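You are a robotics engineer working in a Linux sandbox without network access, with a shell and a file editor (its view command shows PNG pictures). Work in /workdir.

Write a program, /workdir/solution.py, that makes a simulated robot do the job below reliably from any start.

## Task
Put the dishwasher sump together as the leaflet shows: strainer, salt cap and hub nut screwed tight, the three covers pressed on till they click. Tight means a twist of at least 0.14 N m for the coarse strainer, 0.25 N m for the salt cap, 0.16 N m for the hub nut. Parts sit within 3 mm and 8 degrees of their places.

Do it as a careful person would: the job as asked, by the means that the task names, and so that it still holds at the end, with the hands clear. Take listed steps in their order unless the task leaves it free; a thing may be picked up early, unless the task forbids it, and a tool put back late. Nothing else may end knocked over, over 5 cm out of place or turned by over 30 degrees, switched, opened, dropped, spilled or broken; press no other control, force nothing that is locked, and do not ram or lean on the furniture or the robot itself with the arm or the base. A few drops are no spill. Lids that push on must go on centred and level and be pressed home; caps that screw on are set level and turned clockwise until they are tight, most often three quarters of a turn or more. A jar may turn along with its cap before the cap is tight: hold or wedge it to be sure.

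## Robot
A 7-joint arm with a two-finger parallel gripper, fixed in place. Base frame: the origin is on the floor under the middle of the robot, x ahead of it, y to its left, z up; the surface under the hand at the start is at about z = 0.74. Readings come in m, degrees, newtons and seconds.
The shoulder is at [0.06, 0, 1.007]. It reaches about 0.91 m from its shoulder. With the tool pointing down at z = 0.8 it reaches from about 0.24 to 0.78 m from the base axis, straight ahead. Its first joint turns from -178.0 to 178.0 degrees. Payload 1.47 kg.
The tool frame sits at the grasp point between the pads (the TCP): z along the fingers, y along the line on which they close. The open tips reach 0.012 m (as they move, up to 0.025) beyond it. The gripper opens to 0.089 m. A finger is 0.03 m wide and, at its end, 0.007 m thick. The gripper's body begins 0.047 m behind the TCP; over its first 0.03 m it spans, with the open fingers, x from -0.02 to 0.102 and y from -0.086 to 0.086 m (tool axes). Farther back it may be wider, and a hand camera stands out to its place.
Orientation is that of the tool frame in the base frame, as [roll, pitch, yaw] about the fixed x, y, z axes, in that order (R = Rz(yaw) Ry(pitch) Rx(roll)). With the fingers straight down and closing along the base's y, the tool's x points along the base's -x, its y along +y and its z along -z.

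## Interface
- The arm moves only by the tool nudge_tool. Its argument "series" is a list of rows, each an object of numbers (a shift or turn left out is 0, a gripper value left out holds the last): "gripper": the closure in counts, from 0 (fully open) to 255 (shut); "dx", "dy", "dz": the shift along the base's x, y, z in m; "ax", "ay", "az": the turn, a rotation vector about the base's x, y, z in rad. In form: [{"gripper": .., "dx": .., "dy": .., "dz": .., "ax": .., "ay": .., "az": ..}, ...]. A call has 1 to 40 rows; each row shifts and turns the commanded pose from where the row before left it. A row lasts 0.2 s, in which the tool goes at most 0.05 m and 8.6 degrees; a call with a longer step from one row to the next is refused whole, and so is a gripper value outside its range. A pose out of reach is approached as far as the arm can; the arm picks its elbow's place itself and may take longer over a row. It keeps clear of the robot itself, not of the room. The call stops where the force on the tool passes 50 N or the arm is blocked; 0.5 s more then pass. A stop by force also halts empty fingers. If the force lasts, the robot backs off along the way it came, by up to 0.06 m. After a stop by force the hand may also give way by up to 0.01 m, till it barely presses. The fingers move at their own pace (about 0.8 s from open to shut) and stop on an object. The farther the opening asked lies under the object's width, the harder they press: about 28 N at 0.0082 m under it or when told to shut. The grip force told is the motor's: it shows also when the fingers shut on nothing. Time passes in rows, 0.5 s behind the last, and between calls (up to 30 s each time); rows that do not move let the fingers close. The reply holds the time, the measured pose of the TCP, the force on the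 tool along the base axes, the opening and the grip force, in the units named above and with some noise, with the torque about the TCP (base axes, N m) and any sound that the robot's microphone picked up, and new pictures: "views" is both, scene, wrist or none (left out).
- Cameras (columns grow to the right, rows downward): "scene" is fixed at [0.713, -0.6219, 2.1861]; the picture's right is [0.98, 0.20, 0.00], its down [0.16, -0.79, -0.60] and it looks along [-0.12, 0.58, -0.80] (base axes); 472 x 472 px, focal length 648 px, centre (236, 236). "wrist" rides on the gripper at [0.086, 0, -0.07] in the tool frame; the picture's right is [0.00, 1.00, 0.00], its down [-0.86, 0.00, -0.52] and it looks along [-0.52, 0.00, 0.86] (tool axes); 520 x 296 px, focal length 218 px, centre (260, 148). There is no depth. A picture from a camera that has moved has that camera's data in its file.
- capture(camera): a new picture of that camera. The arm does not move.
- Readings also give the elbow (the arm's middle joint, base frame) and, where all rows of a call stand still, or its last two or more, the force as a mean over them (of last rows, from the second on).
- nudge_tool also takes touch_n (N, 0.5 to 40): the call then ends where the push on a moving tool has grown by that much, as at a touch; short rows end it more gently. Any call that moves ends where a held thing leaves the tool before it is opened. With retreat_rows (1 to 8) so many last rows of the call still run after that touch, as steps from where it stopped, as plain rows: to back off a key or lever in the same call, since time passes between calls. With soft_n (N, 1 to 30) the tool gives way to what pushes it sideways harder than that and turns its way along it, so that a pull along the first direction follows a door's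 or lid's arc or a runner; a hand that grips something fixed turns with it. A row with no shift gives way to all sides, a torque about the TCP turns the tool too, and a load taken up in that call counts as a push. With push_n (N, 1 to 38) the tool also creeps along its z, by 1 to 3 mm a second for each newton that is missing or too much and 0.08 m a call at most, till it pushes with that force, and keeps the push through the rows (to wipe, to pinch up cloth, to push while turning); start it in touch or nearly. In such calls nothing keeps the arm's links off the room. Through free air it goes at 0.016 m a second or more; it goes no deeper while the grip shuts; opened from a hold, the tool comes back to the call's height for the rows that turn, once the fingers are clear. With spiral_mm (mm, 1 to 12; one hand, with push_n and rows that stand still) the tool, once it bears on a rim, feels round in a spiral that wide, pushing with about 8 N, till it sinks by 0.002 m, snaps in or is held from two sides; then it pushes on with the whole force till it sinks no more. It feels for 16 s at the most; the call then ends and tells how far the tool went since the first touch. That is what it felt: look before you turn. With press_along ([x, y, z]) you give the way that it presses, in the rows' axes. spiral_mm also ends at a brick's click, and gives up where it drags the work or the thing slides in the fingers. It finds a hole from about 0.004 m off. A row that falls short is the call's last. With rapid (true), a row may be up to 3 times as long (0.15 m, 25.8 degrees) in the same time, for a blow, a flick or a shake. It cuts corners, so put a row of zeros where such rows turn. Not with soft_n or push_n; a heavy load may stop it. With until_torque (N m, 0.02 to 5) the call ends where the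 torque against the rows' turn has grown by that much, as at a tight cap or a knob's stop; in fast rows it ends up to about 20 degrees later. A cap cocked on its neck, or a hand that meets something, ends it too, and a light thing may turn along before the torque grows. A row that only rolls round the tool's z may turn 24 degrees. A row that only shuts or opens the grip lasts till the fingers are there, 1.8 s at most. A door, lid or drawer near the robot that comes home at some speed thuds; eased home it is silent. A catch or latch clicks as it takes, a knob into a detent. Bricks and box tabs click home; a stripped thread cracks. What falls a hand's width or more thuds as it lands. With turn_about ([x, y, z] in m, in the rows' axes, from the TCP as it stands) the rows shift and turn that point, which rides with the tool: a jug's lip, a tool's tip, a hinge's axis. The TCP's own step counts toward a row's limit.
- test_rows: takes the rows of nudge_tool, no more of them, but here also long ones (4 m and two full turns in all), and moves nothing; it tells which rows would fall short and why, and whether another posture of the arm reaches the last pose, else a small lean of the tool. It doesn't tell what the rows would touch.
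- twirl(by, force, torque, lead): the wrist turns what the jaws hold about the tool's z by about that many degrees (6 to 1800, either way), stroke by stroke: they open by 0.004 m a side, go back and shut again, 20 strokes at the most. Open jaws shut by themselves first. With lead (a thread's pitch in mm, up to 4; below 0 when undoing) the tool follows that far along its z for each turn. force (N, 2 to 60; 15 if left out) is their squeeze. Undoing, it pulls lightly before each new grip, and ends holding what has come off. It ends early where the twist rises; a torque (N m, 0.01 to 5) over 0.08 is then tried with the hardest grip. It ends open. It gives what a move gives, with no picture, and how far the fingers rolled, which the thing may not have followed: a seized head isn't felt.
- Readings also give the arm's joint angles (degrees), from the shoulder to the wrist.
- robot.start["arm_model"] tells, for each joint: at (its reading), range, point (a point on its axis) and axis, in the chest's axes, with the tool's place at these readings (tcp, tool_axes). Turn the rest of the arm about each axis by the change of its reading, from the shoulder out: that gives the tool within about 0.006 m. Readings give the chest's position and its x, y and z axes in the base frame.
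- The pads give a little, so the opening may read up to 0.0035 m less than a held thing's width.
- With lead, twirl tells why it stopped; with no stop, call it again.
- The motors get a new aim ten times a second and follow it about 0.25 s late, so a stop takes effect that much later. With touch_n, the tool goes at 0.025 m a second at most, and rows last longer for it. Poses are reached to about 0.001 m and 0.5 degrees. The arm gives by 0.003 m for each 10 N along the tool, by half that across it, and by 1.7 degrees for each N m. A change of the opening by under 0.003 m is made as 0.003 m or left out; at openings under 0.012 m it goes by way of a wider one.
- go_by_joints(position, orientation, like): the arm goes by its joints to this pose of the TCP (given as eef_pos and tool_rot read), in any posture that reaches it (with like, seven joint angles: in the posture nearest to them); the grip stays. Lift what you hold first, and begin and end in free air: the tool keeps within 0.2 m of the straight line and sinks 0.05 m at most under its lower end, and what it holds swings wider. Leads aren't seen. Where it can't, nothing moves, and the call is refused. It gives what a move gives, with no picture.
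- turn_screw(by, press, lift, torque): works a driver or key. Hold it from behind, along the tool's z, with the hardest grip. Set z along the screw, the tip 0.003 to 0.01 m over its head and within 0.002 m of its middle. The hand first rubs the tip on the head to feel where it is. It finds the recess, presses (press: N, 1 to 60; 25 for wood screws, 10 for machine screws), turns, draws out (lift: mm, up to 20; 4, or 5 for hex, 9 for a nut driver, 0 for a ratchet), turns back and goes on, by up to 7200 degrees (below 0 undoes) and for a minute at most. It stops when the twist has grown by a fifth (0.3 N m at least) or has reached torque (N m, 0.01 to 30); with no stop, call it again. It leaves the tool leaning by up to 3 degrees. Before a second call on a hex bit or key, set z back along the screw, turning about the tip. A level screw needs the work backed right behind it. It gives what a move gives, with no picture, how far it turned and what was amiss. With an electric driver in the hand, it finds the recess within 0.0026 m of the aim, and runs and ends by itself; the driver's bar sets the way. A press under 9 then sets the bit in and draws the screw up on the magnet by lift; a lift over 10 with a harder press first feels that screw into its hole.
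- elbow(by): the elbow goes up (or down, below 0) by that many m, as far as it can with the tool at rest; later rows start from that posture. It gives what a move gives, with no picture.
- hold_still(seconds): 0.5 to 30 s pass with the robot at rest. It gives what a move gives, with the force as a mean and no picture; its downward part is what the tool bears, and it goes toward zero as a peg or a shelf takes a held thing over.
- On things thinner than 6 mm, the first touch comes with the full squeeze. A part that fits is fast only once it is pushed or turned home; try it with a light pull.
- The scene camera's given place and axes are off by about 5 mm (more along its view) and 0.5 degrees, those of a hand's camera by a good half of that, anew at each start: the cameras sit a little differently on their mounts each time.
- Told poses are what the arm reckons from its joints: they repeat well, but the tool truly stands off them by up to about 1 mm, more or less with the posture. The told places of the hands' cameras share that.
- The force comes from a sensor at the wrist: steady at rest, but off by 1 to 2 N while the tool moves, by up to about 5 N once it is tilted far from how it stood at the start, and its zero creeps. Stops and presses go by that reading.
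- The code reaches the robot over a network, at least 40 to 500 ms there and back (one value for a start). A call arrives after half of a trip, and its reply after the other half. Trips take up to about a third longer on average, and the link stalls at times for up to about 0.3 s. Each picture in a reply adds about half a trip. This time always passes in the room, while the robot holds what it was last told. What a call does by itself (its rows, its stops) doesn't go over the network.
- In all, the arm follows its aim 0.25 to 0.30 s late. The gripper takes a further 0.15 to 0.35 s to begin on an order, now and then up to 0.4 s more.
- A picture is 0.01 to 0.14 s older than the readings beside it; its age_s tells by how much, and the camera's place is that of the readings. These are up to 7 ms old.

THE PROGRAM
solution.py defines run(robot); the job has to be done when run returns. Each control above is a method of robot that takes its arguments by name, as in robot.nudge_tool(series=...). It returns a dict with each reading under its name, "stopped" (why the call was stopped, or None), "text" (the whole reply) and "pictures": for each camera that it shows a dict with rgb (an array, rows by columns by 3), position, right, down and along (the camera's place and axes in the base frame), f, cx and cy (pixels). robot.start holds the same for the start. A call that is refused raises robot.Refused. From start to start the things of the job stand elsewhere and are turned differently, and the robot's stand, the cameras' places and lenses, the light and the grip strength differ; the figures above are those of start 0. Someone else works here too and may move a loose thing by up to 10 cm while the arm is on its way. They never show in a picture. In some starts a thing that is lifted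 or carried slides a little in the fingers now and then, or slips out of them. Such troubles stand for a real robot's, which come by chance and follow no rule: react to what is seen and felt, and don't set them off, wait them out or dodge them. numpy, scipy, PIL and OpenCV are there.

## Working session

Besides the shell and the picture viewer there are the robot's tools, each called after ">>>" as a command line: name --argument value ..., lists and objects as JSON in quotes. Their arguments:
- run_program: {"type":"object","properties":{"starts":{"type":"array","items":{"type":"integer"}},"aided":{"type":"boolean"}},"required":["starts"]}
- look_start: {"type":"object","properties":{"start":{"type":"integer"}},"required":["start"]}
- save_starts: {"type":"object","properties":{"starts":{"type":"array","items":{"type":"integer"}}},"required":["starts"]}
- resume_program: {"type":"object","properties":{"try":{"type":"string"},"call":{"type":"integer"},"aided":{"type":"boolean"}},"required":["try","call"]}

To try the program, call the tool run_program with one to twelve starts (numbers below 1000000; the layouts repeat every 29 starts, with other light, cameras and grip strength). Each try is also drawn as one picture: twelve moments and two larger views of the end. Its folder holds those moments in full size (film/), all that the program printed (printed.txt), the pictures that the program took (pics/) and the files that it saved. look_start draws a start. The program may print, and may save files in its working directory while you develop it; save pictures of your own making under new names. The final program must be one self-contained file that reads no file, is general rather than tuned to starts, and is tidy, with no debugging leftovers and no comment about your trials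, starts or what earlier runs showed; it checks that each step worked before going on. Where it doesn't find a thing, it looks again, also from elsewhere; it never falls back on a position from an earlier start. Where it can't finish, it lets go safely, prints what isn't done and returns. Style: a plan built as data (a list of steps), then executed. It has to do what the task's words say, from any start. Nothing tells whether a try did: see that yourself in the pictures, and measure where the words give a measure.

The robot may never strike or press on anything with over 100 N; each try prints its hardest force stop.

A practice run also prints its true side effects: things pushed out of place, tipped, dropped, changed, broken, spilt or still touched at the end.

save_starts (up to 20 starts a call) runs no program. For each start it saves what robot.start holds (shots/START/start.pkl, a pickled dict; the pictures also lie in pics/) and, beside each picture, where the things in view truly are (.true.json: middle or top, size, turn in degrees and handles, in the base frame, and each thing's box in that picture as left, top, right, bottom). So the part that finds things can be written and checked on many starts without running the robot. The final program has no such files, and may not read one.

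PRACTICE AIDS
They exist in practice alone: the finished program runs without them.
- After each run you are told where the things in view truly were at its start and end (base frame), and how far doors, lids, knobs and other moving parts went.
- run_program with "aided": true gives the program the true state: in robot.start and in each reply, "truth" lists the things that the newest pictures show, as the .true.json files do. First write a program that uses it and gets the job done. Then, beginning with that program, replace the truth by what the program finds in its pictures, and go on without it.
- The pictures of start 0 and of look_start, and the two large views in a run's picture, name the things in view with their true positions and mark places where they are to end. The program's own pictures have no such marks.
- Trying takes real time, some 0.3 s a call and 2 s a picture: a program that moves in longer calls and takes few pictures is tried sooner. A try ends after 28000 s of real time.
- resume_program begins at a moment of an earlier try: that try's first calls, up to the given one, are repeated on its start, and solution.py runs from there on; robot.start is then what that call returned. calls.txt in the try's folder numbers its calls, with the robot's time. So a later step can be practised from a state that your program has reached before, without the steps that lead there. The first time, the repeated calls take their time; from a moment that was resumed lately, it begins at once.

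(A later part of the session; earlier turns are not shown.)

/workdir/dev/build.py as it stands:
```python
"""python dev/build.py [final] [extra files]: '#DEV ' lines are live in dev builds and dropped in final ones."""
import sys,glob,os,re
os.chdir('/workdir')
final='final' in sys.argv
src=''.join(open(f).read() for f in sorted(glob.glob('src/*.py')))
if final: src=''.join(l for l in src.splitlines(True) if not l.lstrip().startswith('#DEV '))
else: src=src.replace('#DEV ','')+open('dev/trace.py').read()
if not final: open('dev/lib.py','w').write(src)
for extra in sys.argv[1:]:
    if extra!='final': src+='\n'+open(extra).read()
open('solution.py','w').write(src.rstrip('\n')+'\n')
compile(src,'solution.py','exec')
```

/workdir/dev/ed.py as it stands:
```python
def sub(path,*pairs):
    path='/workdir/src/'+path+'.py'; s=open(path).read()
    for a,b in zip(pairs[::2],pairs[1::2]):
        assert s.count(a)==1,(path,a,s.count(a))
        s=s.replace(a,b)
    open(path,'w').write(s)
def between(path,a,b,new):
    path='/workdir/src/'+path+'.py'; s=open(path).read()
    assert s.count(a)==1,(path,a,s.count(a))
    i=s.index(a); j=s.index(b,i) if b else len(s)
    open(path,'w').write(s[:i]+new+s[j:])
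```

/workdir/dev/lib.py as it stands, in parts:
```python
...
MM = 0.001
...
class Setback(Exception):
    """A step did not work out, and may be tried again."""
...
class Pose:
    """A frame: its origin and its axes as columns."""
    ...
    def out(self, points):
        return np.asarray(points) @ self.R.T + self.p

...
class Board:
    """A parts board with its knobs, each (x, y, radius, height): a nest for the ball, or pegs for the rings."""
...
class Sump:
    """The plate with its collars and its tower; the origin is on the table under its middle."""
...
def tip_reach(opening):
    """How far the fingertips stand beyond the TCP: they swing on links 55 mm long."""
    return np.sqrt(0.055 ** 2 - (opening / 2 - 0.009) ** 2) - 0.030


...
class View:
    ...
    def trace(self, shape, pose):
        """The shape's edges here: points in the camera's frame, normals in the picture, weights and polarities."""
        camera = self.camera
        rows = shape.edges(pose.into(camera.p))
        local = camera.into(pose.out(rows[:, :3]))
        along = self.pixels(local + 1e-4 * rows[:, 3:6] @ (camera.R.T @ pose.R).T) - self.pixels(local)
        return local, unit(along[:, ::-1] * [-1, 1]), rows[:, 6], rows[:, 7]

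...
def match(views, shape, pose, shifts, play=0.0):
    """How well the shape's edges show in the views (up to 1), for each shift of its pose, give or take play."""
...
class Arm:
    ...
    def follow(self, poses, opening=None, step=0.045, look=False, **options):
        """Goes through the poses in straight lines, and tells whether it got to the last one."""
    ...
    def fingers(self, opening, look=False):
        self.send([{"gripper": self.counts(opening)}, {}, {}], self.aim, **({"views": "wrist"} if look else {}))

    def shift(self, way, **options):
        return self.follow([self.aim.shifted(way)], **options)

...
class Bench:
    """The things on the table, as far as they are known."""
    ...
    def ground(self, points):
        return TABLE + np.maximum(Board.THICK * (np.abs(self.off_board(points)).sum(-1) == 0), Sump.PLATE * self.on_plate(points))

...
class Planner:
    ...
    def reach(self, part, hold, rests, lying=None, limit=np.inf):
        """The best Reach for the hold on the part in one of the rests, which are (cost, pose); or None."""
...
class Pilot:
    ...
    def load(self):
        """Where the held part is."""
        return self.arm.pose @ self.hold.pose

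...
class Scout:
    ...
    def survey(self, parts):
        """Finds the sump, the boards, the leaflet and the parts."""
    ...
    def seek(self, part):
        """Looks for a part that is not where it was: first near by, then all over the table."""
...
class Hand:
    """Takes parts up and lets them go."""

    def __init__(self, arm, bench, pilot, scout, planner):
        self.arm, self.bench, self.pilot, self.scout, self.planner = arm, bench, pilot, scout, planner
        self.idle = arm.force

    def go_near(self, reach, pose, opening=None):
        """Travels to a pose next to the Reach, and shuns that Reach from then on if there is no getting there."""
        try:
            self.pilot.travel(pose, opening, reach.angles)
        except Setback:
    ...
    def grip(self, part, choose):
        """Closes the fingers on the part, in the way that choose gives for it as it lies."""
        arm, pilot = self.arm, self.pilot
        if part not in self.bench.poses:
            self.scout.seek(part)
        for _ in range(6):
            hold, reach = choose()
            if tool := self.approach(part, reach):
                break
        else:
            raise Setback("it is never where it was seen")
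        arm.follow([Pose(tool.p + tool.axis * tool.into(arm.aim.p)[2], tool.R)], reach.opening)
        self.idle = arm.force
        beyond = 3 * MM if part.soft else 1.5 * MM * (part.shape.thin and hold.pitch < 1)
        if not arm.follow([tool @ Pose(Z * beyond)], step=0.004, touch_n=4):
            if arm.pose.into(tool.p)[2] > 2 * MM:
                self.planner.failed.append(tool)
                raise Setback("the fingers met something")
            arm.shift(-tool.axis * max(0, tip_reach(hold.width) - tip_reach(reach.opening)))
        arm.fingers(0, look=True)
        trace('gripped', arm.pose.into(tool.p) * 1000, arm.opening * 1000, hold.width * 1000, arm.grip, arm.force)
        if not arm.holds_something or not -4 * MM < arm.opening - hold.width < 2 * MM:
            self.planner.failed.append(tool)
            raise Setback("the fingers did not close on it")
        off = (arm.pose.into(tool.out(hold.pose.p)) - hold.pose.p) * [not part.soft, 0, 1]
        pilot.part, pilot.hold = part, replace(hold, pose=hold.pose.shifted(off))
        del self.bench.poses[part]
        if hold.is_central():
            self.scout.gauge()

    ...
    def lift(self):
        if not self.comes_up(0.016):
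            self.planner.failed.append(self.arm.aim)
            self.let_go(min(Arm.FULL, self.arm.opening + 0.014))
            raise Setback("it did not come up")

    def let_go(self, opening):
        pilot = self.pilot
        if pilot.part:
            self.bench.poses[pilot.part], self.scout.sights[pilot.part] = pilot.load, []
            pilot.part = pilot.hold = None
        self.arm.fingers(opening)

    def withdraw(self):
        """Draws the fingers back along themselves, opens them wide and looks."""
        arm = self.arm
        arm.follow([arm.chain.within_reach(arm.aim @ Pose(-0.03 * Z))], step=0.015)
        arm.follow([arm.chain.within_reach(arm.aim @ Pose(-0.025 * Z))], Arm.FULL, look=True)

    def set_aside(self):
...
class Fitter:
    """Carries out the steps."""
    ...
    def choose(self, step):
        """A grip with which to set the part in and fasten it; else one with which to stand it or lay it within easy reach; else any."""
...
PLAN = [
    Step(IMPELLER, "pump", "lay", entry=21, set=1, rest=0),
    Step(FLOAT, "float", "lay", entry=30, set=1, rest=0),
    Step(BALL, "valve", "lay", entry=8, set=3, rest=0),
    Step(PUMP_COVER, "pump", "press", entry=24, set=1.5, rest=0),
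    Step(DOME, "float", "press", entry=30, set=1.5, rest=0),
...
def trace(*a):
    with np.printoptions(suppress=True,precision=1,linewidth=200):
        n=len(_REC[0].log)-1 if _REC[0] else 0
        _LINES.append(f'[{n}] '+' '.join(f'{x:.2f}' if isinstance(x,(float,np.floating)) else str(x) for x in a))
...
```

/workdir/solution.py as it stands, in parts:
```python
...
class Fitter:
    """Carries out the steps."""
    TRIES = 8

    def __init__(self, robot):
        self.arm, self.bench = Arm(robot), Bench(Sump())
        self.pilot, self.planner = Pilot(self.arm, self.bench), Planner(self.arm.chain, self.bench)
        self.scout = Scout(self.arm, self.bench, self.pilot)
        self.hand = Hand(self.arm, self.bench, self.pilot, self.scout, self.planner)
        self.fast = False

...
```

View /workdir/v/a.png

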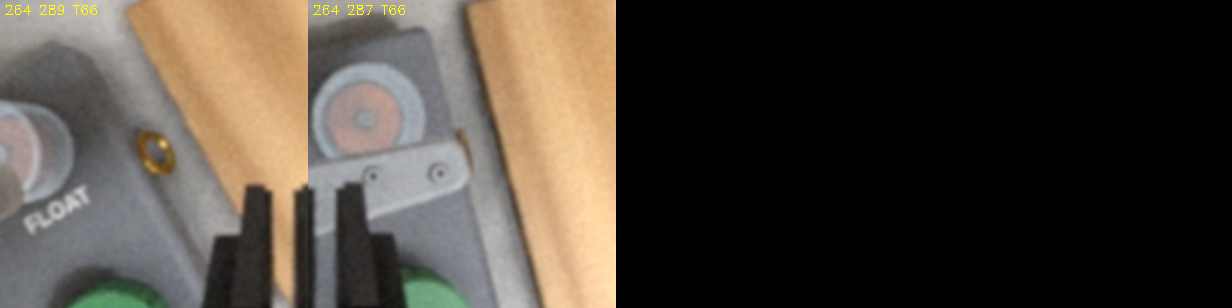

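```bash
cd /workdir
cat dev/exp.py; cat dev/trace.py; cat src/j_scout.py
```

```text
"""python dev/exp.py run step file: solution.py that resumes that run at that step and calls trial(fitter) from the file"""
import sys,os,subprocess
out=subprocess.run(['python','/workdir/dev/resume.py',sys.argv[1],sys.argv[2]],capture_output=True,text=True); print(out.stdout,out.stderr)
open('/tmp/hook.py','w').write('''
def _truth(name):
    for t in _REC[0].log[-1][2].get('truth',[]):
        if t['name'].endswith(name): return np.array(t['centre'])*1000,t['yaw'],t['tilt'],np.array(t['foot_top_z'])*1000
def _say(f,txt,name):
    a=f.arm; trace(txt,'tcp',a.pose.p*1000,'w',a.opening*1000,'grip',a.grip,'F',a.force,'|',*(_truth(name) or ()))
def run(robot):
    f=Fitter(robot); resume(f); trial(f)
''')
os.system(f'python /workdir/dev/build.py /tmp/res.py /tmp/hook.py {sys.argv[3]} dev/rec.py')

_LINES=[]; _REC=[None]
def trace(*a):
    with np.printoptions(suppress=True,precision=1,linewidth=200):
        n=len(_REC[0].log)-1 if _REC[0] else 0
        _LINES.append(f'[{n}] '+' '.join(f'{x:.2f}' if isinstance(x,(float,np.floating)) else str(x) for x in a))
def keep(kind,**k):
    if _REC[0]: _REC[0].kept.append((len(_REC[0].log)-1,kind,{a:((b.p,b.R) if isinstance(b,Pose) else b) for a,b in k.items()}))
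EXPERIMENT=None; RESUME=None; STOP_AT=99
def _p(q): return (q.p,q.R)
def checkpoint(f,k):
    trace('======== STEP',k,PLAN[k].part.name,'clock',f.arm.reply['clock'])
    b=f.bench
    if _REC[0]: _REC[0].kept.append((len(_REC[0].log)-1,'state',dict(k=k,seat=_p(f.arm.optics.seat),grey=f.arm.optics.grey,sump=_p(b.sump_pose),boards=[(a.knobs/MM,_p(q)) for a,q in b.boards],leaflet=_p(b.leaflet),poses={a.name:_p(q) for a,q in b.poses.items()},aim=_p(f.arm.aim),start={a:c for a,c in _REC[0].start.items() if a!='pictures'})))
    if k>=STOP_AT: raise SystemExit
def resume(f):
    if not RESUME: return None
    import pickle,base64
    d=pickle.loads(base64.b64decode(RESUME)); b=f.bench
    f.arm.optics.seat=Pose(*d['seat']); f.arm.optics.grey=d['grey']; b.sump_pose=Pose(*d['sump']); b.boards=[(Board(a),Pose(*q)) for a,q in d['boards']]; b.leaflet=Pose(*d['leaflet'])
    b.poses={a:Pose(*d['poses'][a.name]) for a in PARTS if a.name in d['poses']}; b.sump.caps={s.seat:(s.part.shape,b.sump.seat(s.seat)+Z*s.rest*MM) for s in PLAN[:d["k"]] if s.fixing in ("press","screw")}; f.arm.aim=Pose(*d['aim']) if np.linalg.norm(d['aim'][0]-f.arm.pose.p)<.01 else f.arm.pose; f.scout.sights={a:[] for a in PARTS}
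    return d['k']


# ------------------------------------------------------------------ looking

class Scout:
    """Looks for the things and keeps the bench up to date."""
    STATIONS = [(0.2, -0.15), (0.42, -0.15), (0.44, 0.07), (0.24, 0.07), (-0.24, 0.07), (-0.46, 0.07), (-0.44, -0.15), (-0.2, -0.15)]
    PLAIN, SURE, LIKELY = 0.55, 0.42, 0.33

    def __init__(self, arm, bench, pilot):
        self.arm, self.chain, self.bench, self.pilot = arm, arm.chain, bench, pilot
        self.sights, self.doubted = {}, set()

    def over(self, point, distance=0.32):
        return self.arm.gazing(point, distance, self.chain.bearing(point), 31)

    def look_from(self, pose):
        self.pilot.travel(pose, None if self.pilot.part else 0.004)
        return self.arm.view()

    def find_sump(self):
        """Tries the places that the scene picture suggests, and then all round."""
        arm, bench = self.arm, self.bench
        guesses = plate_guesses(arm.view("scene"), self.chain)
        around = [self.chain.shoulder * [1, 1, 0] + turn(Z, bearing) @ [0.5, 0, TABLE + Sump.PLATE] for bearing in (0, 30, 60, 90, -30, -60, -90)]
        arm.shift(Z * max(0, 1.03 - arm.pose.p[2]), opening=0.004)
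        for guess in guesses + around:
            station = self.over(guess)
            angles = self.chain.posture(station)
            if angles is not None and arm.swing(station, angles) and (pose := sump_in(arm.view(), bench.sump, guess)):
                bench.sump_pose, bench.leaflet = pose, pose @ Pose(0.17 * Y)
                return
        raise Stuck("the sump is nowhere to be seen")

    def calibrate(self):
        """Learns the hand camera's colour cast and true seat from the sump."""
        arm, bench, view = self.arm, self.bench, self.arm.view()
        plate = bench.sump_pose.out(grid(span(0.14, 0.01), span(0.095, 0.01), [Sump.PLATE]))
        arm.optics.grey = np.median(view.look_up(view.rgb, view.project(plate))[view.shows(plate)], 0)
        views, middle = [arm.view()], bench.sump_pose.out([0, -0.01, 0.04])
        for aside in (-115, 0, 115):
            views.append(self.look_from(arm.gazing(middle, 0.26, self.chain.bearing(middle) + aside, 8 if aside else 15, 10)))
            start = Pose(np.array([*bench.sump_pose.p[:2], TABLE]), bench.sump_pose.R)
            bench.sump_pose = fit(views, bench.sump, start, (10, 10, 0.3, 0, 0, 5), reaches=(6, 5, 4, 3, 3, 2, 2, 1.5, 1.5), optics=arm.optics)
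        #DEV trace('sump', bench.sump_pose.p * 1000, heading(bench.sump_pose.R[:, 0]), arm.optics.seat.p * 1000)
        return views

    def survey(self, parts):
        """Finds the sump, the boards, the leaflet and the parts."""
        bench = self.bench
        #DEV if RESUME: return
        self.find_sump()
        views = self.calibrate() + self.look_all_over()
        bench.boards, bench.leaflet = boards_in(views, bench.sump_pose), leaflet_in(views, bench.sump_pose)
        if not bench.boards:
            raise Stuck("the boards with the parts are nowhere to be seen")
        table = self.whole_table()
        for part in sorted(parts, key=lambda part: -np.hypot(*part.paint.rich)):
            self.pick_out(part, views, table[~bench.on_plate(table)])

    def look_all_over(self):
        return [self.look_from(self.over(self.bench.sump_pose.out([x, y, 0]))) for x, y in self.STATIONS]

    def look_about(self, spot, distance=0.3):
        aside = np.cross(Z, self.chain.outward(spot))
        return [self.look_from(self.over(spot + side * aside, distance)) for side in (0.08, -0.08)]

    def whole_table(self):
        return self.bench.sump_pose.out(grid(span(0.68, 0.004), span(0.28, 0.004) + 0.02, [0.0]))

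    def pick_out(self, part, views, points, axis=Z):
        """Notes where the views show the part, and tells whether they do."""
        merit, pose = self.bench.locate(part, views, points, 0.004)
        #DEV trace('seen', part.name, merit, pose and pose.p * 1000, pose and pose.tilt)
        if merit > self.SURE:
            self.sights[part] = facing(views, pose.p, 3)
            self.bench.poses[part] = right_way_round(self.sights[part], part.shape, pose, axis)
            #DEV if self.bench.poses[part] is not pose: trace('REVERSED', self.bench.poses[part].tilt)
        return merit > self.SURE

    def is_still_there(self, part):
        """Checks the part's pose against a close look and refines it, or else finds the part anew. A poor match is not trusted before a second look."""
        old, view = self.bench.poses[part], self.arm.view()
        merit, pose = self.bench.refined(part, [view], old, expected=True)
        #DEV trace('close look', part.name, merit, (pose.p - old.p) * 1000, pose.tilt, old.tilt)
        if merit < self.LIKELY or np.linalg.norm((pose.out(part.shape.middle) - old.out(part.shape.middle)) * [1, 1, 0.6]) > 4 * MM:
            self.bench.misses.append((part, old.p))
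        elif merit < self.PLAIN and part not in self.doubted:
            self.doubted.add(part)
        else:
            if pose.tilt > 1 or old.tilt > 1:
                pose = self.bench.refined(part, [view] * 2 + self.sights.get(part, []), old, expected=True)[1]
            self.bench.poses[part] = right_way_round([view], part.shape, pose, old.axis)
            #DEV if self.bench.poses[part] is not pose: trace('REVERSED', self.bench.poses[part].tilt)
            return self.bench.poses[part] is pose
        self.seek(part)
        return False

    def seek(self, part):
        """Looks for a part that is not where it was: first near by, then all over the table."""
        old, table = self.bench.poses.pop(part, None), self.whole_table()
        if old is not None:
            spot = np.array([*old.p[:2], TABLE])
            views = [self.arm.view()] + self.look_about(spot)
            self.bench.follow_boards(views)
            if self.pick_out(part, views, table[np.linalg.norm(table - spot, axis=1) < 0.19], old.axis):
                return
        if not self.pick_out(part, self.look_about(self.bench.sump_pose.p) + self.look_all_over(), table):
            self.bench.misses.clear()
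            raise Setback("it is not to be seen")

    def swivelled(self, axis, angles, depth):
        """The held part's pose, turned about an axis of the tool that runs this far behind the fingertips."""
        pads = self.arm.pose @ Pose(Z * (tip_reach(self.pilot.hold.width) - depth))
        return [pads @ Pose(np.zeros(3), turn(axis, angle)) @ pads.inverse() @ self.pilot.load for angle in angles]

    def as_pinched(self, view, shape):
        """The pose of a soft ring that is held by its wall, at whatever slant."""
        rough = search([view], shape, self.swivelled(X, span(20, 2), 2 * MM), span(2 * MM, MM)[:, None] * view.tool.axis, 0.5 * MM)
        fits = [fit([view], shape, pose, (0.5, 0.3, 1, 3, 3, 0), view.tool.R, reaches=(3, 2, 1.5, 1.5)) for _, pose in rough[:4]]
        return max(fits, key=lambda pose: agreement([view], shape, pose))

    def as_gripped(self, view, shape):
        """The pose of a part that the fingers have just closed on; they may have turned its wings."""
        load = self.pilot.load
        if shape.hub is not shape:
            load = search([view], shape, [load @ Pose(np.zeros(3), turn(Z, yaw)) for yaw in span(36, 1.5)], np.zeros((1, 3)), 0.5 * MM)[0][1]
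        return fit([view], shape, load, (1.5, 0.3, 0.4, 0, 1, 3), view.tool.R, reaches=(5, 4, 3, 2, 1.5, 1.5))

    def as_carried(self, view, shape):
        """The pose of a part that has been carried: as before, unless the view shows clearly that it has slid or swivelled."""
        tool, load, ends = view.tool, self.pilot.load, [0 * Z, shape.height * Z]
        steady = fit([view], shape, load, (0.3, 0.3, 1, 0, 1, 3), tool.R, reaches=(5, 4, 3, 2, 1.5, 1.5))
        ways = [(0.0, steady)]
        for sideways, play in ((0, 0.5), (0.012, 3)):
            rough = search([view], shape, self.swivelled(Y, span(30, 5), 8 * MM), grid(span(sideways, MM), [0], span(0.012, MM) + 0.004) @ tool.R.T, 0.5 * MM)
            fits = [fit([view], shape, way, (play, 0.3, 3, 0, 5, 5), tool.R) for _, way in rough[:3]]
            ways += [(0.08, way) for way in fits if np.linalg.norm(view.project(way.out(ends)) - view.project(steady.out(ends)), axis=1).max() > 2]
        doubts = [doubt + abs((way.out(shape.middle) - load.out(shape.middle)) @ tool.R[:, 0]) / 0.025 + angle_between(way.axis, load.axis) / 125
                  - agreement([view], shape, way) for doubt, way in ways]
        return ways[np.argmin(doubts)][1]

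    def gauge(self, carried=False):
        """Measures how the held part sits in the hand, and tells whether it has slid there."""
        pilot, view = self.pilot, self.arm.view()
        pose = (self.as_pinched if pilot.part.soft else self.as_carried if carried else self.as_gripped)(view, pilot.part.shape)
        slid = np.linalg.norm(pose.p - pilot.load.p) > 3 * MM or angle_between(pose.axis, pilot.load.axis) > 8
        #DEV trace('gauge', pilot.part.name, agreement([view], pilot.part.shape, pose), view.tool.into(pose.p) * 1000 - pilot.hold.pose.p * 1000, np.degrees(rotation_vector((view.tool.inverse() @ pose).R @ pilot.hold.pose.R.T)), 'SLID' * bool(slid and carried))
        #DEV keep('gauge', name=pilot.part.name, before=pilot.load, after=pose, other=pose)
        pilot.hold = replace(pilot.hold, pose=view.tool.inverse() @ pose)
        return slid

    def clear_view(self):
        """The present view, without what the tower and the loose parts hide of the sump."""
        bench, pilot, view = self.bench, self.pilot, self.arm.view()
        caps = [shape for shape, _ in bench.sump.caps.values()]
        in_the_way = [(part.shape, pose) for part, pose in bench.poses.items() if part.shape not in caps]
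        in_the_way += [(bench.sump.posts[-1][1], bench.seat("tower"))] + ([(pilot.part.shape, pilot.load)] if pilot.part else [])
        for shape, pose in in_the_way:
            if view.camera.into(pose.out(shape.middle))[2] > 0.03:
                view.cover(pose.out(shape.hull))
        return view

    def sight_sump(self):
        """Follows the sump as it creeps over the table, and tells whether the present view bears its place out."""
        bench, view = self.bench, self.clear_view()
        fits = [fit([view], bench.sump, bench.sump_pose, (1.5, 1.5, 0, 0, 0, 0.5), reaches=reaches) for reaches in ((2, 1.5, 1.5), (7, 6, 4, 3, 2, 1.5, 1.5))]
        merit, pose = max(((agreement([view], bench.sump, pose, 0.1), pose) for pose in fits), key=lambda item: item[0])
        #DEV trace('sump now', merit, (pose.p - bench.sump_pose.p) * 1000, wrap(heading(pose.R[:, 0]) - heading(bench.sump_pose.R[:, 0])))
        #DEV keep('sump', before=bench.sump_pose, after=pose)
        if merit > self.SURE:
            bench.move_sump(pose)
        return merit > self.SURE

    def check_sump(self):
        """Looks at the sump as a whole, and finds it again if it has been moved."""
        bench = self.bench
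        for spot in ([0, -0.04, 0], [0.15, -0.04, 0], [-0.15, -0.04, 0]):
            self.pilot.travel(self.over(bench.sump_pose.out(spot), 0.32))
            if self.sight_sump():
                return
            if pose := sump_in(self.arm.view(), bench.sump, bench.sump_pose.p):
                bench.move_sump(Pose(np.array([*pose.p[:2], TABLE]), pose.R))
        if not self.sight_sump():
            raise Setback("the sump is not to be seen")

    def on_seat(self, part, views, felt, poses, rises, leeway):
        """How the part sits, about in one of the poses raised by one of the rises; None if the views do not show it there.
        Unless it was felt to go home, its colour has to show as well, and a hanging ring has to show clearly."""
        shape = self.bench.showing(part, poses[0])
        _, pose = search(views, shape, poses, rises[:, None] * Z * MM, 0.3 * MM)[0]
        pose = fit(views, shape, pose, leeway)
        #DEV trace('ON SEAT', part.name, self.bench.merit(part, views, pose, True), self.bench.merit(part, views, pose), (pose.p - poses[0].p) * 1000, pose.tilt)
        merit = np.mean([self.bench.merit(part, views, pose, expected) for expected in (True, felt)])
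        return pose if merit > (0.5 if part.soft and not felt else self.SURE) else None
```

```bash
cd /workdir && python - <<'E'
import sys; sys.path.insert(0,'dev')
from ed import *
sub('k_job','''            arm.shift(-tool.axis * max(0, tip_reach(hold.width) - tip_reach(reach.opening)))
        arm.fingers(0, look=True)
''','''            arm.shift(-tool.axis * max(0, tip_reach(hold.width) - tip_reach(reach.opening)))
        tips = tool.out(Z * tip_reach(hold.width))
        if part.shape.thin and not part.soft and tips[2] - self.bench.ground(tips) < 1.5 * MM:
            arm.follow([tool @ Pose(Z * self.SCRAPE)], step=0.002)
        arm.fingers(0, look=True)
''')
sub('k_job','''    """Takes parts up and lets them go."""
''','''    """Takes parts up and lets them go."""
    SCRAPE = 3.5 * MM
''')
E
cat > /tmp/flat.py <<'E'
def run(robot):
    f=Fitter(robot); f.scout.survey([s.part for s in PLAN]); step=PLAN[12]; part=step.part; h=f.hand; arm=f.arm
    h.grip(part,lambda: f.choose(step)); h.lift(); h.set_aside()
    for k in range(12):
        Hand.SCRAPE=(1.5,3.5,6)[k%3]*MM; f.planner.failed.clear(); res='ok'
        try:
            f.scout.seek(part)
            h.grip(part,lambda: f.choose(step)); w=arm.opening; F=arm.force[2]-h.idle[2]; h.lift()
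            for d in (0.04,-0.04,0.04,-0.04):
                arm.shift(d*arm.pose.R[:,0]); arm.shift(Z*d/2)
                if not arm.holds_something: raise Setback('shaken out')
            h.set_aside()
        except Setback as t:
            res=str(t); w=F=0
            h.let_go(0.05); h.withdraw()
        trace('RESULT',Hand.SCRAPE*1000,res,w*1000,F)
E
python dev/build.py /tmp/flat.py dev/rec.py && cd dev && python -c "
from lib import *
b=Bench(Sump(),Pose(np.array([.5,.3,.74])),[(Board(np.zeros((1,4))),Pose(np.array([.5,0,.74])))])
print(b.ground(np.array([.5,0,.76])),b.ground(np.array([.9,0,.76])))"
```

```text
0.752 0.74
```

>>> run_program --starts '[268,269,270,271]' --aided true

```text
start 268: the program ran to its end; ended at 656 s after 255 calls; force stops 0; side effects: none; picture: runs/055_start268/film.png
truly, at the start (base frame, m): dishwasher sump middle [0.477, 0.321, 0.811], turned -45.0 degrees; valve ball middle [0.375, 0.601, 0.75], turned 141.0 degrees; pump impeller middle [0.124, 0.634, 0.752], turned -89.0 degrees; mesh filter middle [0.288, 0.432, 0.771], turned -172.0 degrees; flood float middle [0.238, 0.677, 0.763], turned -63.0 degrees; salt cap seal middle [0.573, 0.083, 0.763], turned -46.0 degrees; bearing ring middle [0.632, 0.023, 0.763], turned -46.0 degrees; spray arm middle [0.759, -0.031, 0.756], turned -146.0 degrees; thrust washer middle [0.699, 0.09, 0.762], turned -46.0 degrees; valve cap middle [0.183, 0.572, 0.766], turned -45.0 degrees; pump cover middle [0.236, 0.519, 0.767], turned -45.0 degrees; coarse strainer middle [0.492, 0.569, 0.767], turned -55.0 degrees; salt cap middle [0.513, 0.004, 0.751], turned -66.0 degrees; hub nut middle [0.626, 0.173, 0.762], turned -37.0 degrees; spray arm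 board middle [0.694, 0.096, 0.752], turned -46.0 degrees
truly, at the end (base frame, m): dishwasher sump middle [0.477, 0.321, 0.811], turned -45.0 degrees; valve ball middle [0.375, 0.601, 0.75], turned 141.0 degrees; mesh filter middle [0.288, 0.432, 0.771], turned -172.0 degrees; salt cap seal middle [0.569, 0.082, 0.763], turned -46.0 degrees; bearing ring middle [0.628, 0.023, 0.763], turned -46.0 degrees; spray arm middle [0.767, -0.042, 0.749], turned -135.0 degrees; thrust washer middle [0.723, 0.091, 0.753], turned -96.0 degrees; valve cap middle [0.183, 0.572, 0.766], turned -45.0 degrees; pump cover middle [0.227, 0.527, 0.767], turned -33.0 degrees; float dome middle [0.275, 0.614, 0.772], turned -45.0 degrees; salt cap middle [0.513, 0.004, 0.751], turned -66.0 degrees; hub nut middle [0.622, 0.173, 0.762], turned -37.0 degrees; spray arm board middle [0.69, 0.095, 0.752], turned -46.0 degrees; sump leaflet middle [0.687, 0.539, 0.873], turned -43.0 degrees

start 269: the program ran to its end; ended at 725 s after 276 calls; force stops 0; side effects: none; picture: runs/055_start269/film.png
truly, at the start (base frame, m): dishwasher sump middle [0.539, 0.391, 0.811], turned -42.0 degrees; valve ball middle [0.319, 0.467, 0.762], turned 8.0 degrees; pump impeller middle [0.381, 0.33, 0.752], turned 142.0 degrees; mesh filter middle [0.298, 0.376, 0.759], turned -50.0 degrees; flood float middle [0.417, 0.722, 0.758], turned -47.0 degrees; salt cap seal middle [0.634, 0.151, 0.763], turned -50.0 degrees; bearing ring middle [0.687, 0.088, 0.763], turned -50.0 degrees; spray arm middle [0.873, 0.081, 0.759], turned -107.0 degrees; thrust washer middle [0.76, 0.149, 0.762], turned -50.0 degrees; valve cap middle [0.257, 0.646, 0.766], turned -48.0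 degrees; pump cover middle [0.308, 0.59, 0.767], turned -48.0 degrees; coarse strainer middle [0.359, 0.535, 0.78], turned -153.0 degrees; float dome middle [0.095, 0.601, 0.76], turned -164.0 degrees; salt cap middle [0.472, 0.187, 0.751], turned -38.0 degrees; hub nut middle [0.73, 0.232, 0.762], turned 165.0 degrees; sump parts board middle [0.311, 0.587, 0.748], turned -48.0 degrees
truly, at the end (base frame, m): dishwasher sump middle [0.539, 0.391, 0.811], turned -42.0 degrees; valve ball middle [0.319, 0.467, 0.762], turned 8.0 degrees; pump impeller middle [0.381, 0.33, 0.752], turned 142.0 degrees; mesh filter middle [0.298, 0.376, 0.759], turned -50.0 degrees; flood float middle [0.417, 0.722, 0.758], turned -47.0 degrees; salt cap seal middle [0.634, 0.151, 0.763], turned -50.0 degrees; bearing ring middle [0.687, 0.088, 0.763], turned -50.0 degrees; spray arm middle [0.873, 0.081, 0.759], turned -107.0 degrees; thrust washer middle [0.237, 0.52, 0.753], turned 18.0 degrees; valve cap middle [0.257, 0.646, 0.766], turned -48.0 degrees; pump cover middle [0.308, 0.59, 0.767], turned -48.0 degrees; coarse strainer middle [0.359, 0.535, 0.78], turned -153.0 degrees; float dome middle [0.095, 0.601, 0.76], turned -164.0 degrees; salt cap middle [0.472, 0.187, 0.751], turned -38.0 degrees; hub nut middle [0.73, 0.232, 0.762], turned 165.0 degrees; sump parts board middle [0.311, 0.587, 0.748], turned -48.0 degrees

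start 270: the program ran to its end; ended at 695 s after 253 calls; force stops 0; side effects: none; picture: runs/055_start270/film.png
truly, at the start (base frame, m): dishwasher sump middle [0.469, 0.371, 0.811], turned -47.0 degrees; valve ball middle [0.18, 0.407, 0.75], turned 138.0 degrees; pump impeller middle [0.279, 0.341, 0.752], turned 158.0 degrees; mesh filter middle [0.134, 0.478, 0.766], turned -132.0 degrees; flood float middle [0.337, 0.255, 0.751], turned -143.0 degrees; salt cap seal middle [0.577, 0.152, 0.763], turned -43.0 degrees; bearing ring middle [0.638, 0.095, 0.763], turned -43.0 degrees; spray arm middle [0.763, 0.015, 0.754], turned -150.0 degrees; thrust washer middle [0.703, 0.164, 0.762], turned -43.0 degrees; valve cap middle [0.187, 0.652, 0.766], turned -46.0 degrees; pump cover middle [0.239, 0.598, 0.767], turned -46.0 degrees; coarse strainer middle [0.368, 0.646, 0.78], turned 121.0 degrees; float dome middle [0.235, 0.715, 0.772], turned 13.0 degrees; salt cap middle [0.498, 0.095, 0.751], turned 174.0 degrees; hub nut middle [0.718, 0.314, 0.762], turned -128.0 degrees; sump parts board middle [0.242, 0.594, 0.748], turned -46.0 degrees
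truly, at the end (base frame, m): dishwasher sump middle [0.469, 0.371, 0.811], turned -47.0 degrees; valve ball middle [0.18, 0.407, 0.75], turned 138.0 degrees; pump impeller middle [0.279, 0.341, 0.752], turned 158.0 degrees; mesh filter middle [0.133, 0.477, 0.765], turned -131.0 degrees; flood float middle [0.337, 0.255, 0.751], turned -143.0 degrees; salt cap seal middle [0.577, 0.152, 0.763], turned -43.0 degrees; bearing ring middle [0.638, 0.095, 0.763], turned -43.0 degrees; spray arm middle [0.763, 0.015, 0.754], turned -150.0 degrees; thrust washer middle [0.324, 0.567, 0.753], turned -135.0 degrees; valve cap middle [0.187, 0.652, 0.766], turned -46.0 degrees; pump cover middle [0.239, 0.598, 0.767], turned -46.0 degrees; coarse strainer middle [0.368, 0.646, 0.78], turned 121.0 degrees; float dome middle [0.235, 0.715, 0.772], turned 13.0 degrees; salt cap middle [0.498, 0.095, 0.751], turned 174.0 degrees; hub nut middle [0.718, 0.314, 0.762], turned -128.0 degrees; sump parts board middle [0.242, 0.594, 0.748], turned -46.0 degrees

start 271: the program ran to its end; ended at 824 s after 375 calls; force stops 0; side effects: none; picture: runs/055_start271/film.png
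truly, at the start (base frame, m): dishwasher sump middle [0.498, 0.339, 0.811], turned -43.0 degrees; valve ball middle [0.175, 0.69, 0.75], turned -120.0 degrees; pump impeller middle [0.093, 0.559, 0.759], turned 154.0 degrees; mesh filter middle [0.119, 0.449, 0.765], turned -47.0 degrees; flood float middle [0.228, 0.462, 0.763], turned 13.0 degrees; salt cap seal middle [0.587, 0.102, 0.763], turned -45.0 degrees; bearing ring middle [0.646, 0.044, 0.763], turned -45.0 degrees; spray arm middle [0.767, 0.057, 0.761], turned 45.0 degrees; thrust washer middle [0.713, 0.112, 0.762], turned -45.0 degrees; valve cap middle [0.207, 0.593, 0.766], turned -46.0 degrees; pump cover middle [0.259, 0.539, 0.767], turned -46.0 degrees; coarse strainer middle [0.278, 0.305, 0.768], turned 167.0 degrees; float dome middle [0.307, 0.594, 0.772], turned 51.0 degrees; salt cap middle [0.654, 0.17, 0.763], turned -45.0 degrees; hub nut middle [0.879, 0.056, 0.75], turned -113.0 degrees; sump parts board middle [0.263, 0.536, 0.748], turned -46.0 degrees
truly, at the end (base frame, m): dishwasher sump middle [0.498, 0.339, 0.811], turned -43.0 degrees; pump impeller middle [0.093, 0.559, 0.758], turned 153.0 degrees; mesh filter middle [0.115, 0.445, 0.759], turned -47.0 degrees; flood float middle [0.228, 0.462, 0.763], turned 13.0 degrees; salt cap seal middle [0.587, 0.102, 0.763], turned -45.0 degrees; bearing ring middle [0.646, 0.044, 0.763], turned -45.0 degrees; spray arm middle [0.767, 0.057, 0.761], turned 45.0 degrees; thrust washer middle [0.348, 0.507, 0.753], turned 3.0 degrees; valve cap middle [0.207, 0.593, 0.766], turned -46.0 degrees; pump cover middle [0.259, 0.539, 0.767], turned -46.0 degrees; coarse strainer middle [0.278, 0.305, 0.768], turned 167.0 degrees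; float dome middle [0.307, 0.594, 0.772], turned 51.0 degrees; salt cap middle [0.654, 0.17, 0.763], turned -45.0 degrees; hub nut middle [0.879, 0.056, 0.75], turned -113.0 degrees; sump parts board middle [0.263, 0.536, 0.748], turned -46.0 degrees; dishtowel middle [0.404, 0.766, 0.768], its own corners [[0.359, 0.749, 0.741], [0.338, 0.814, 0.766], [0.327, 0.779, 0.768], [0.516, 0.71, 0.754]], 16% lying open
```

```bash
cd /workdir; grep -h RESULT runs/055_start*/log.txt | cut -d' ' -f3- | sort
```

```text
1.50 it slipped out of the fingers 0 0
1.50 it slipped out of the fingers 0 0
1.50 it slipped out of the fingers 0 0
1.50 it slipped out of the fingers 0 0
1.50 ok 29.10 1.27
1.50 ok 29.30 1.67
1.50 ok 29.30 2.45
1.50 ok 29.70 1.19
1.50 ok 29.70 1.58
1.50 ok 29.70 1.79
1.50 shaken out 0 0
1.50 the fingers did not close on it 0 0
1.50 the fingers did not close on it 0 0
1.50 the fingers did not close on it 0 0
1.50 the fingers did not close on it 0 0
1.50 the fingers did not close on it 0 0
3.50 it slipped out of the fingers 0 0
3.50 it slipped out of the fingers 0 0
3.50 it slipped out of the fingers 0 0
3.50 it slipped out of the fingers 0 0
3.50 ok 29.10 5.80
3.50 ok 29.30 3.93
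3.50 ok 29.30 4.89
3.50 ok 29.30 5.61
3.50 ok 29.30 6.20
3.50 ok 29.70 5.56
3.50 shaken out 0 0
3.50 the fingers did not close on it 0 0
3.50 the fingers did not close on it 0 0
3.50 the fingers did not close on it 0 0
3.50 the fingers did not close on it 0 0
3.50 the fingers met something 0 0
6.00 it slipped out of the fingers 0 0
6.00 it slipped out of the fingers 0 0
6.00 it slipped out of the fingers 0 0
6.00 it slipped out of the fingers 0 0
6.00 it slipped out of the fingers 0 0
6.00 it slipped out of the fingers 0 0
6.00 ok 29.00 10.02
6.00 ok 29.30 10.41
6.00 ok 29.30 9.15
6.00 ok 29.30 9.64
6.00 ok 29.30 9.71
6.00 ok 29.60 10.70
6.00 ok 29.70 6.90
6.00 the fingers did not close on it 0 0
6.00 the fingers did not close on it 0 0
6.00 the fingers met something 0 0
```

```bash
cd /workdir && cat > /tmp/an.py <<'E'
import pickle,re,sys,numpy as np
from scipy.spatial.transform import Rotation as Ro
np.set_printoptions(suppress=True,precision=1)
for s in (268,269,270,271):
    L=pickle.load(open(f'runs/055_start{s}/log.pkl','rb')); txt=open(f'runs/055_start{s}/log.txt').read().splitlines()
    def T(n,d):
        while 0<=n<len(L):
            for t in L[n][2].get('truth',[]):
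                if t['name']=='thrust washer' and L[n][2].get('pictures'): return t
            n+=d
    g=None
    for l in txt:
        m=re.match(r'\[(\d+)\] (\w+)',l)
        if not m: continue
        if m[2]=='gripped': g=int(m[1]); gl=l
        if m[2]=='RESULT' and g:
            o=L[g][2]; R=Ro.from_euler('xyz',o['tool_rot'],degrees=True).as_matrix(); p=np.array(L[g-1][2]['eef_pos'])
            a,b=T(g-1,-1),T(g,1)
            print(s,g,l.split(' ',2)[2][:32].ljust(32),(np.array(a['centre'])-p)@R*1000,'->',(np.array(b['centre'])-np.array(o['eef_pos']))@R*1000,b['tilt'],'yaw',round((a['yaw']-o['tool_rot'][2])%30),'lean',np.degrees(np.arcsin(R[2,:2])),o['gripper_width']*1000,round(L[g-1][2]['gripper_width']*1000)); g=None
E
python /tmp/an.py
```

```text
268 52 1.50 ok 29.10 1.27               [ 0.1 -0.5 22.5] -> [-0.7  0.4 23.9] 0 yaw 4 lean [ 0.1 -0. ] 29.1 44
268 89 3.50 ok 29.10 5.80               [ 0.6 -1.7 22.3] -> [-0.6 -0.  23.8] 0 yaw 18 lean [ 0.1 -0. ] 29.1 44
268 117 6.00 it slipped out of the finge [-1.9 -0.3 22.2] -> [-3.2  0.3 23.3] 0 yaw 19 lean [0.3 0.1] 29.1 44
268 133 1.50 the fingers did not close o [-1.7 -0.3 23.4] -> [-1.4  1.9 26. ] 0 yaw 13 lean [ 0. -0.] 0.0 44
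268 161 6.00 it slipped out of the finge [-1.6 -0.4 22.5] -> [-2.8 -0.2 23.8] 0 yaw 23 lean [0.3 0.1] 29.6 44
268 177 1.50 the fingers did not close o [-1.7 -0.3 23.2] -> [-1.3  6.5 26.2] 0 yaw 18 lean [0.  0.2] 0.0 44
268 192 3.50 it slipped out of the finge [-1.7 -0.1 22.4] -> [-2.5  0.5 24.1] 0 yaw 27 lean [ 0.3 -0. ] 30.099999999999998 44
268 221 1.50 the fingers did not close o [-1.9 -0.4 23.3] -> [-1.3 11.3 26.4] 0 yaw 24 lean [0.3 0. ] 0.0 44
268 236 3.50 the fingers did not close o [-2.2 -1.1 22.6] -> [-2.2  2.2 26.1] 0 yaw 18 lean [ 0.2 -0. ] 0.0 44
268 251 6.00 it slipped out of the finge [-2.1  0.2 22.5] -> [-3.4  0.3 24.3] 0 yaw 19 lean [0.4 0.1] 29.1 44
269 51 1.50 it slipped out of the finge [-0.8  0.1 22.6] -> [-1.2 -0.  24.3] 0 yaw 26 lean [ 0.1 -0. ] 30.0 44
269 67 3.50 the fingers did not close o [-1.1  0.4 22.7] -> [-2.7  0.2 26.4] 0 yaw 28 lean [0.4 0. ] 0.0 44
269 82 6.00 the fingers did not close o [-1.5 -0.1 22.7] -> [-3.3  0.1 26.3] 0 yaw 28 lean [ 0.5 -0. ] 0.0 44
269 97 1.50 it slipped out of the finge [-1.1 -0.5 22.7] -> [-1.6  0.3 24.3] 0 yaw 28 lean [ 0.3 -0. ] 29.7 44
269 113 3.50 the fingers did not close o [-1.8  0.5 22.7] -> [-1.9 -1.4 26.4] 0 yaw 9 lean [ 0.3 -0.1] 0.0 44
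269 128 6.00 ok 29.70 6.90               [-3.2 -0.1 22.6] -> [-2.4 -0.7 24.1] 0 yaw 8 lean [0.5 0. ] 29.7 44
269 156 1.50 it slipped out of the finge [-0.9  0.3 22.8] -> [-1.1 -0.5 23.9] 0 yaw 15 lean [ 0.1 -0. ] 30.0 44
269 172 3.50 ok 29.70 5.56               [-1.8 -0.3 22.4] -> [-2.4 -0.  24.2] 0 yaw 7 lean [ 0.3 -0. ] 29.7 45
269 200 6.00 it slipped out of the finge [-1.7  0.1 22.8] -> [-2.2  0.  23.8] 0 yaw 14 lean [ 0.3 -0.1] 30.0 44
269 216 1.50 ok 29.70 1.58               [-0.8 -1.3 22.7] -> [-1.6 -0.4 23.9] 0 yaw 6 lean [ 0.1 -0. ] 29.7 44
269 244 3.50 it slipped out of the finge [-1.1 -0.6 22.5] -> [-1.3  0.3 24. ] 0 yaw 12 lean [0.2 0. ] 30.0 44
269 260 6.00 ok 29.00 10.02              [-1.9 -0.7 22.7] -> [-3.3 -0.3 24.2] 0 yaw 3 lean [0.3 0.1] 29.0 44
270 51 1.50 it slipped out of the finge [ 1.6 -1.1 22.4] -> [ 0.8  0.3 23.2] 0 yaw 12 lean [ 0.1 -0.1] 29.6 44
270 67 3.50 the fingers did not close o [ 0.9 -0.6 22.5] -> [ 0.2  2.7 26. ] 0 yaw 10 lean [ 0.2 -0.1] 0.0 44
270 82 6.00 ok 29.60 10.70              [ 1.3 -0.7 22.6] -> [ 0.1 -0.4 23.9] 0 yaw 8 lean [ 0.2 -0. ] 29.6 44
270 110 1.50 the fingers did not close o [ 1.9 -0.9 22.7] -> [ 0.2  0.4 26.2] 0 yaw 16 lean [0.1 0. ] 0.0 44
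270 125 3.50 it slipped out of the finge [ 1.3 -1.5 22.6] -> [ 1.2  0.  24. ] 0 yaw 16 lean [0.1 0. ] 30.0 44
270 142 6.00 it slipped out of the finge [ 1.2 -0.2 22.4] -> [-0.1 -0.5 23.9] 0 yaw 16 lean [ 0.2 -0.1] 30.0 44
270 166 1.50 the fingers did not close o [ 1.  -0.5 23.7] -> [ 2.1  7.4 26.2] 0 yaw 28 lean [0.1 0. ] 0.0 44
270 181 3.50 it slipped out of the finge [ 0.8 -0.7 22.4] -> [-0.1  0.1 23.6] 0 yaw 12 lean [0.2 0. ] 30.0 44
270 197 6.00 the fingers did not close o [ 1.3 -1.7 22.3] -> [-0.1  1.4 26.4] 0 yaw 10 lean [0.2 0.1] 0.0 44
270 212 1.50 shaken out 0 0              [ 1.8 -0.3 22.5] -> [ 1.1 -0.7 23.9] 0 yaw 8 lean [ 0.1 -0. ] 29.6 44
270 232 3.50 shaken out 0 0              [ 0.5 -0.9 22.4] -> [ 0.1 -0.1 24.1] 0 yaw 10 lean [ 0.3 -0. ] 29.6 44
270 249 6.00 it slipped out of the finge [ 0.8 -0.3 22.3] -> [-0.2 -0.4 23.8] 0 yaw 8 lean [ 0.3 -0. ] 30.0 44
271 51 1.50 ok 29.70 1.19               [-1.3 -1.2 23.2] -> [-1.1 -0.2 24. ] 0 yaw 5 lean [-0. -0.] 29.7 44
271 79 3.50 ok 29.30 5.61               [-0.6 -1.2 22.5] -> [-1.9  0.  24.1] 0 yaw 5 lean [0.2 0. ] 29.3 44
271 107 6.00 ok 29.30 9.64               [-0.1 -0.7 22.5] -> [-1.7 -0.5 23.9] 0 yaw 4 lean [ 0.4 -0. ] 29.3 44
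271 135 1.50 ok 29.30 1.67               [-1.2 -0.4 23. ] -> [-1.   0.2 24. ] 0 yaw 4 lean [0.1 0. ] 29.3 44
271 163 3.50 ok 29.30 4.89               [-1.4 -1.2 22.7] -> [-1.3  0.3 24. ] 0 yaw 3 lean [0.2 0. ] 29.3 44
271 191 6.00 ok 29.30 9.71               [-1.2 -1.1 22.5] -> [-3.  0. 24.] 0 yaw 4 lean [0.3 0. ] 29.3 45
271 219 1.50 ok 29.30 2.45               [-1.3  0.  22.6] -> [-1.3  0.3 24.1] 0 yaw 4 lean [0. 0.] 29.3 44
271 247 3.50 ok 29.30 6.20               [-0.8 -1.1 22.7] -> [-1.6  0.5 23.9] 0 yaw 4 lean [0.1 0. ] 29.3 44
271 275 6.00 ok 29.30 10.41              [-0.7 -0.5 22.5] -> [-2.   0.2 24. ] 0 yaw 4 lean [ 0.2 -0. ] 29.3 44
271 303 1.50 ok 29.70 1.79               [-0.6 -0.6 22.7] -> [-1.1  0.2 24.2] 0 yaw 4 lean [0.1 0. ] 29.7 44
271 331 3.50 ok 29.30 3.93               [-1.1 -0.7 22.8] -> [-1.2  0.1 23.9] 0 yaw 4 lean [ 0.1 -0. ] 29.3 44
271 359 6.00 ok 29.30 9.15               [-1.3 -2.1 22.6] -> [-2.3  0.4 24.2] 0 yaw 4 lean [0.2 0. ] 29.3 44
```

```bash
cd /workdir && python - <<'E'
import sys; sys.path.insert(0,'dev')
from ed import *
sub('k_job','''        tips = tool.out(Z * tip_reach(hold.width))
        if part.shape.thin and not part.soft and tips[2] - self.bench.ground(tips) < 1.5 * MM:
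            arm.follow([tool @ Pose(Z * self.SCRAPE)], step=0.002)
''','','''    SCRAPE = 3.5 * MM
''','','TRIES = 8','TRIES = 10')
E
rm -rf dev/src_056; cp -r src dev/src_056; python dev/build.py final && wc solution.py && grep -nE "DEV|trace|truth|open\(|pickle" solution.py; python -c "import solution"; md5sum solution.py
```

```text
  2024  13227 107471 solution.py
506:    def trace(self, shape, pose):
539:        local, normals, weight, _ = view.trace(shape, pose)
592:    local, normals, weight, polarity = view.trace(shape, pose)
634:        local, normals, weight, polarity = view.trace(shape, pose)
c5c95c0a8e500691923ede5c7cb461eb  solution.py
```

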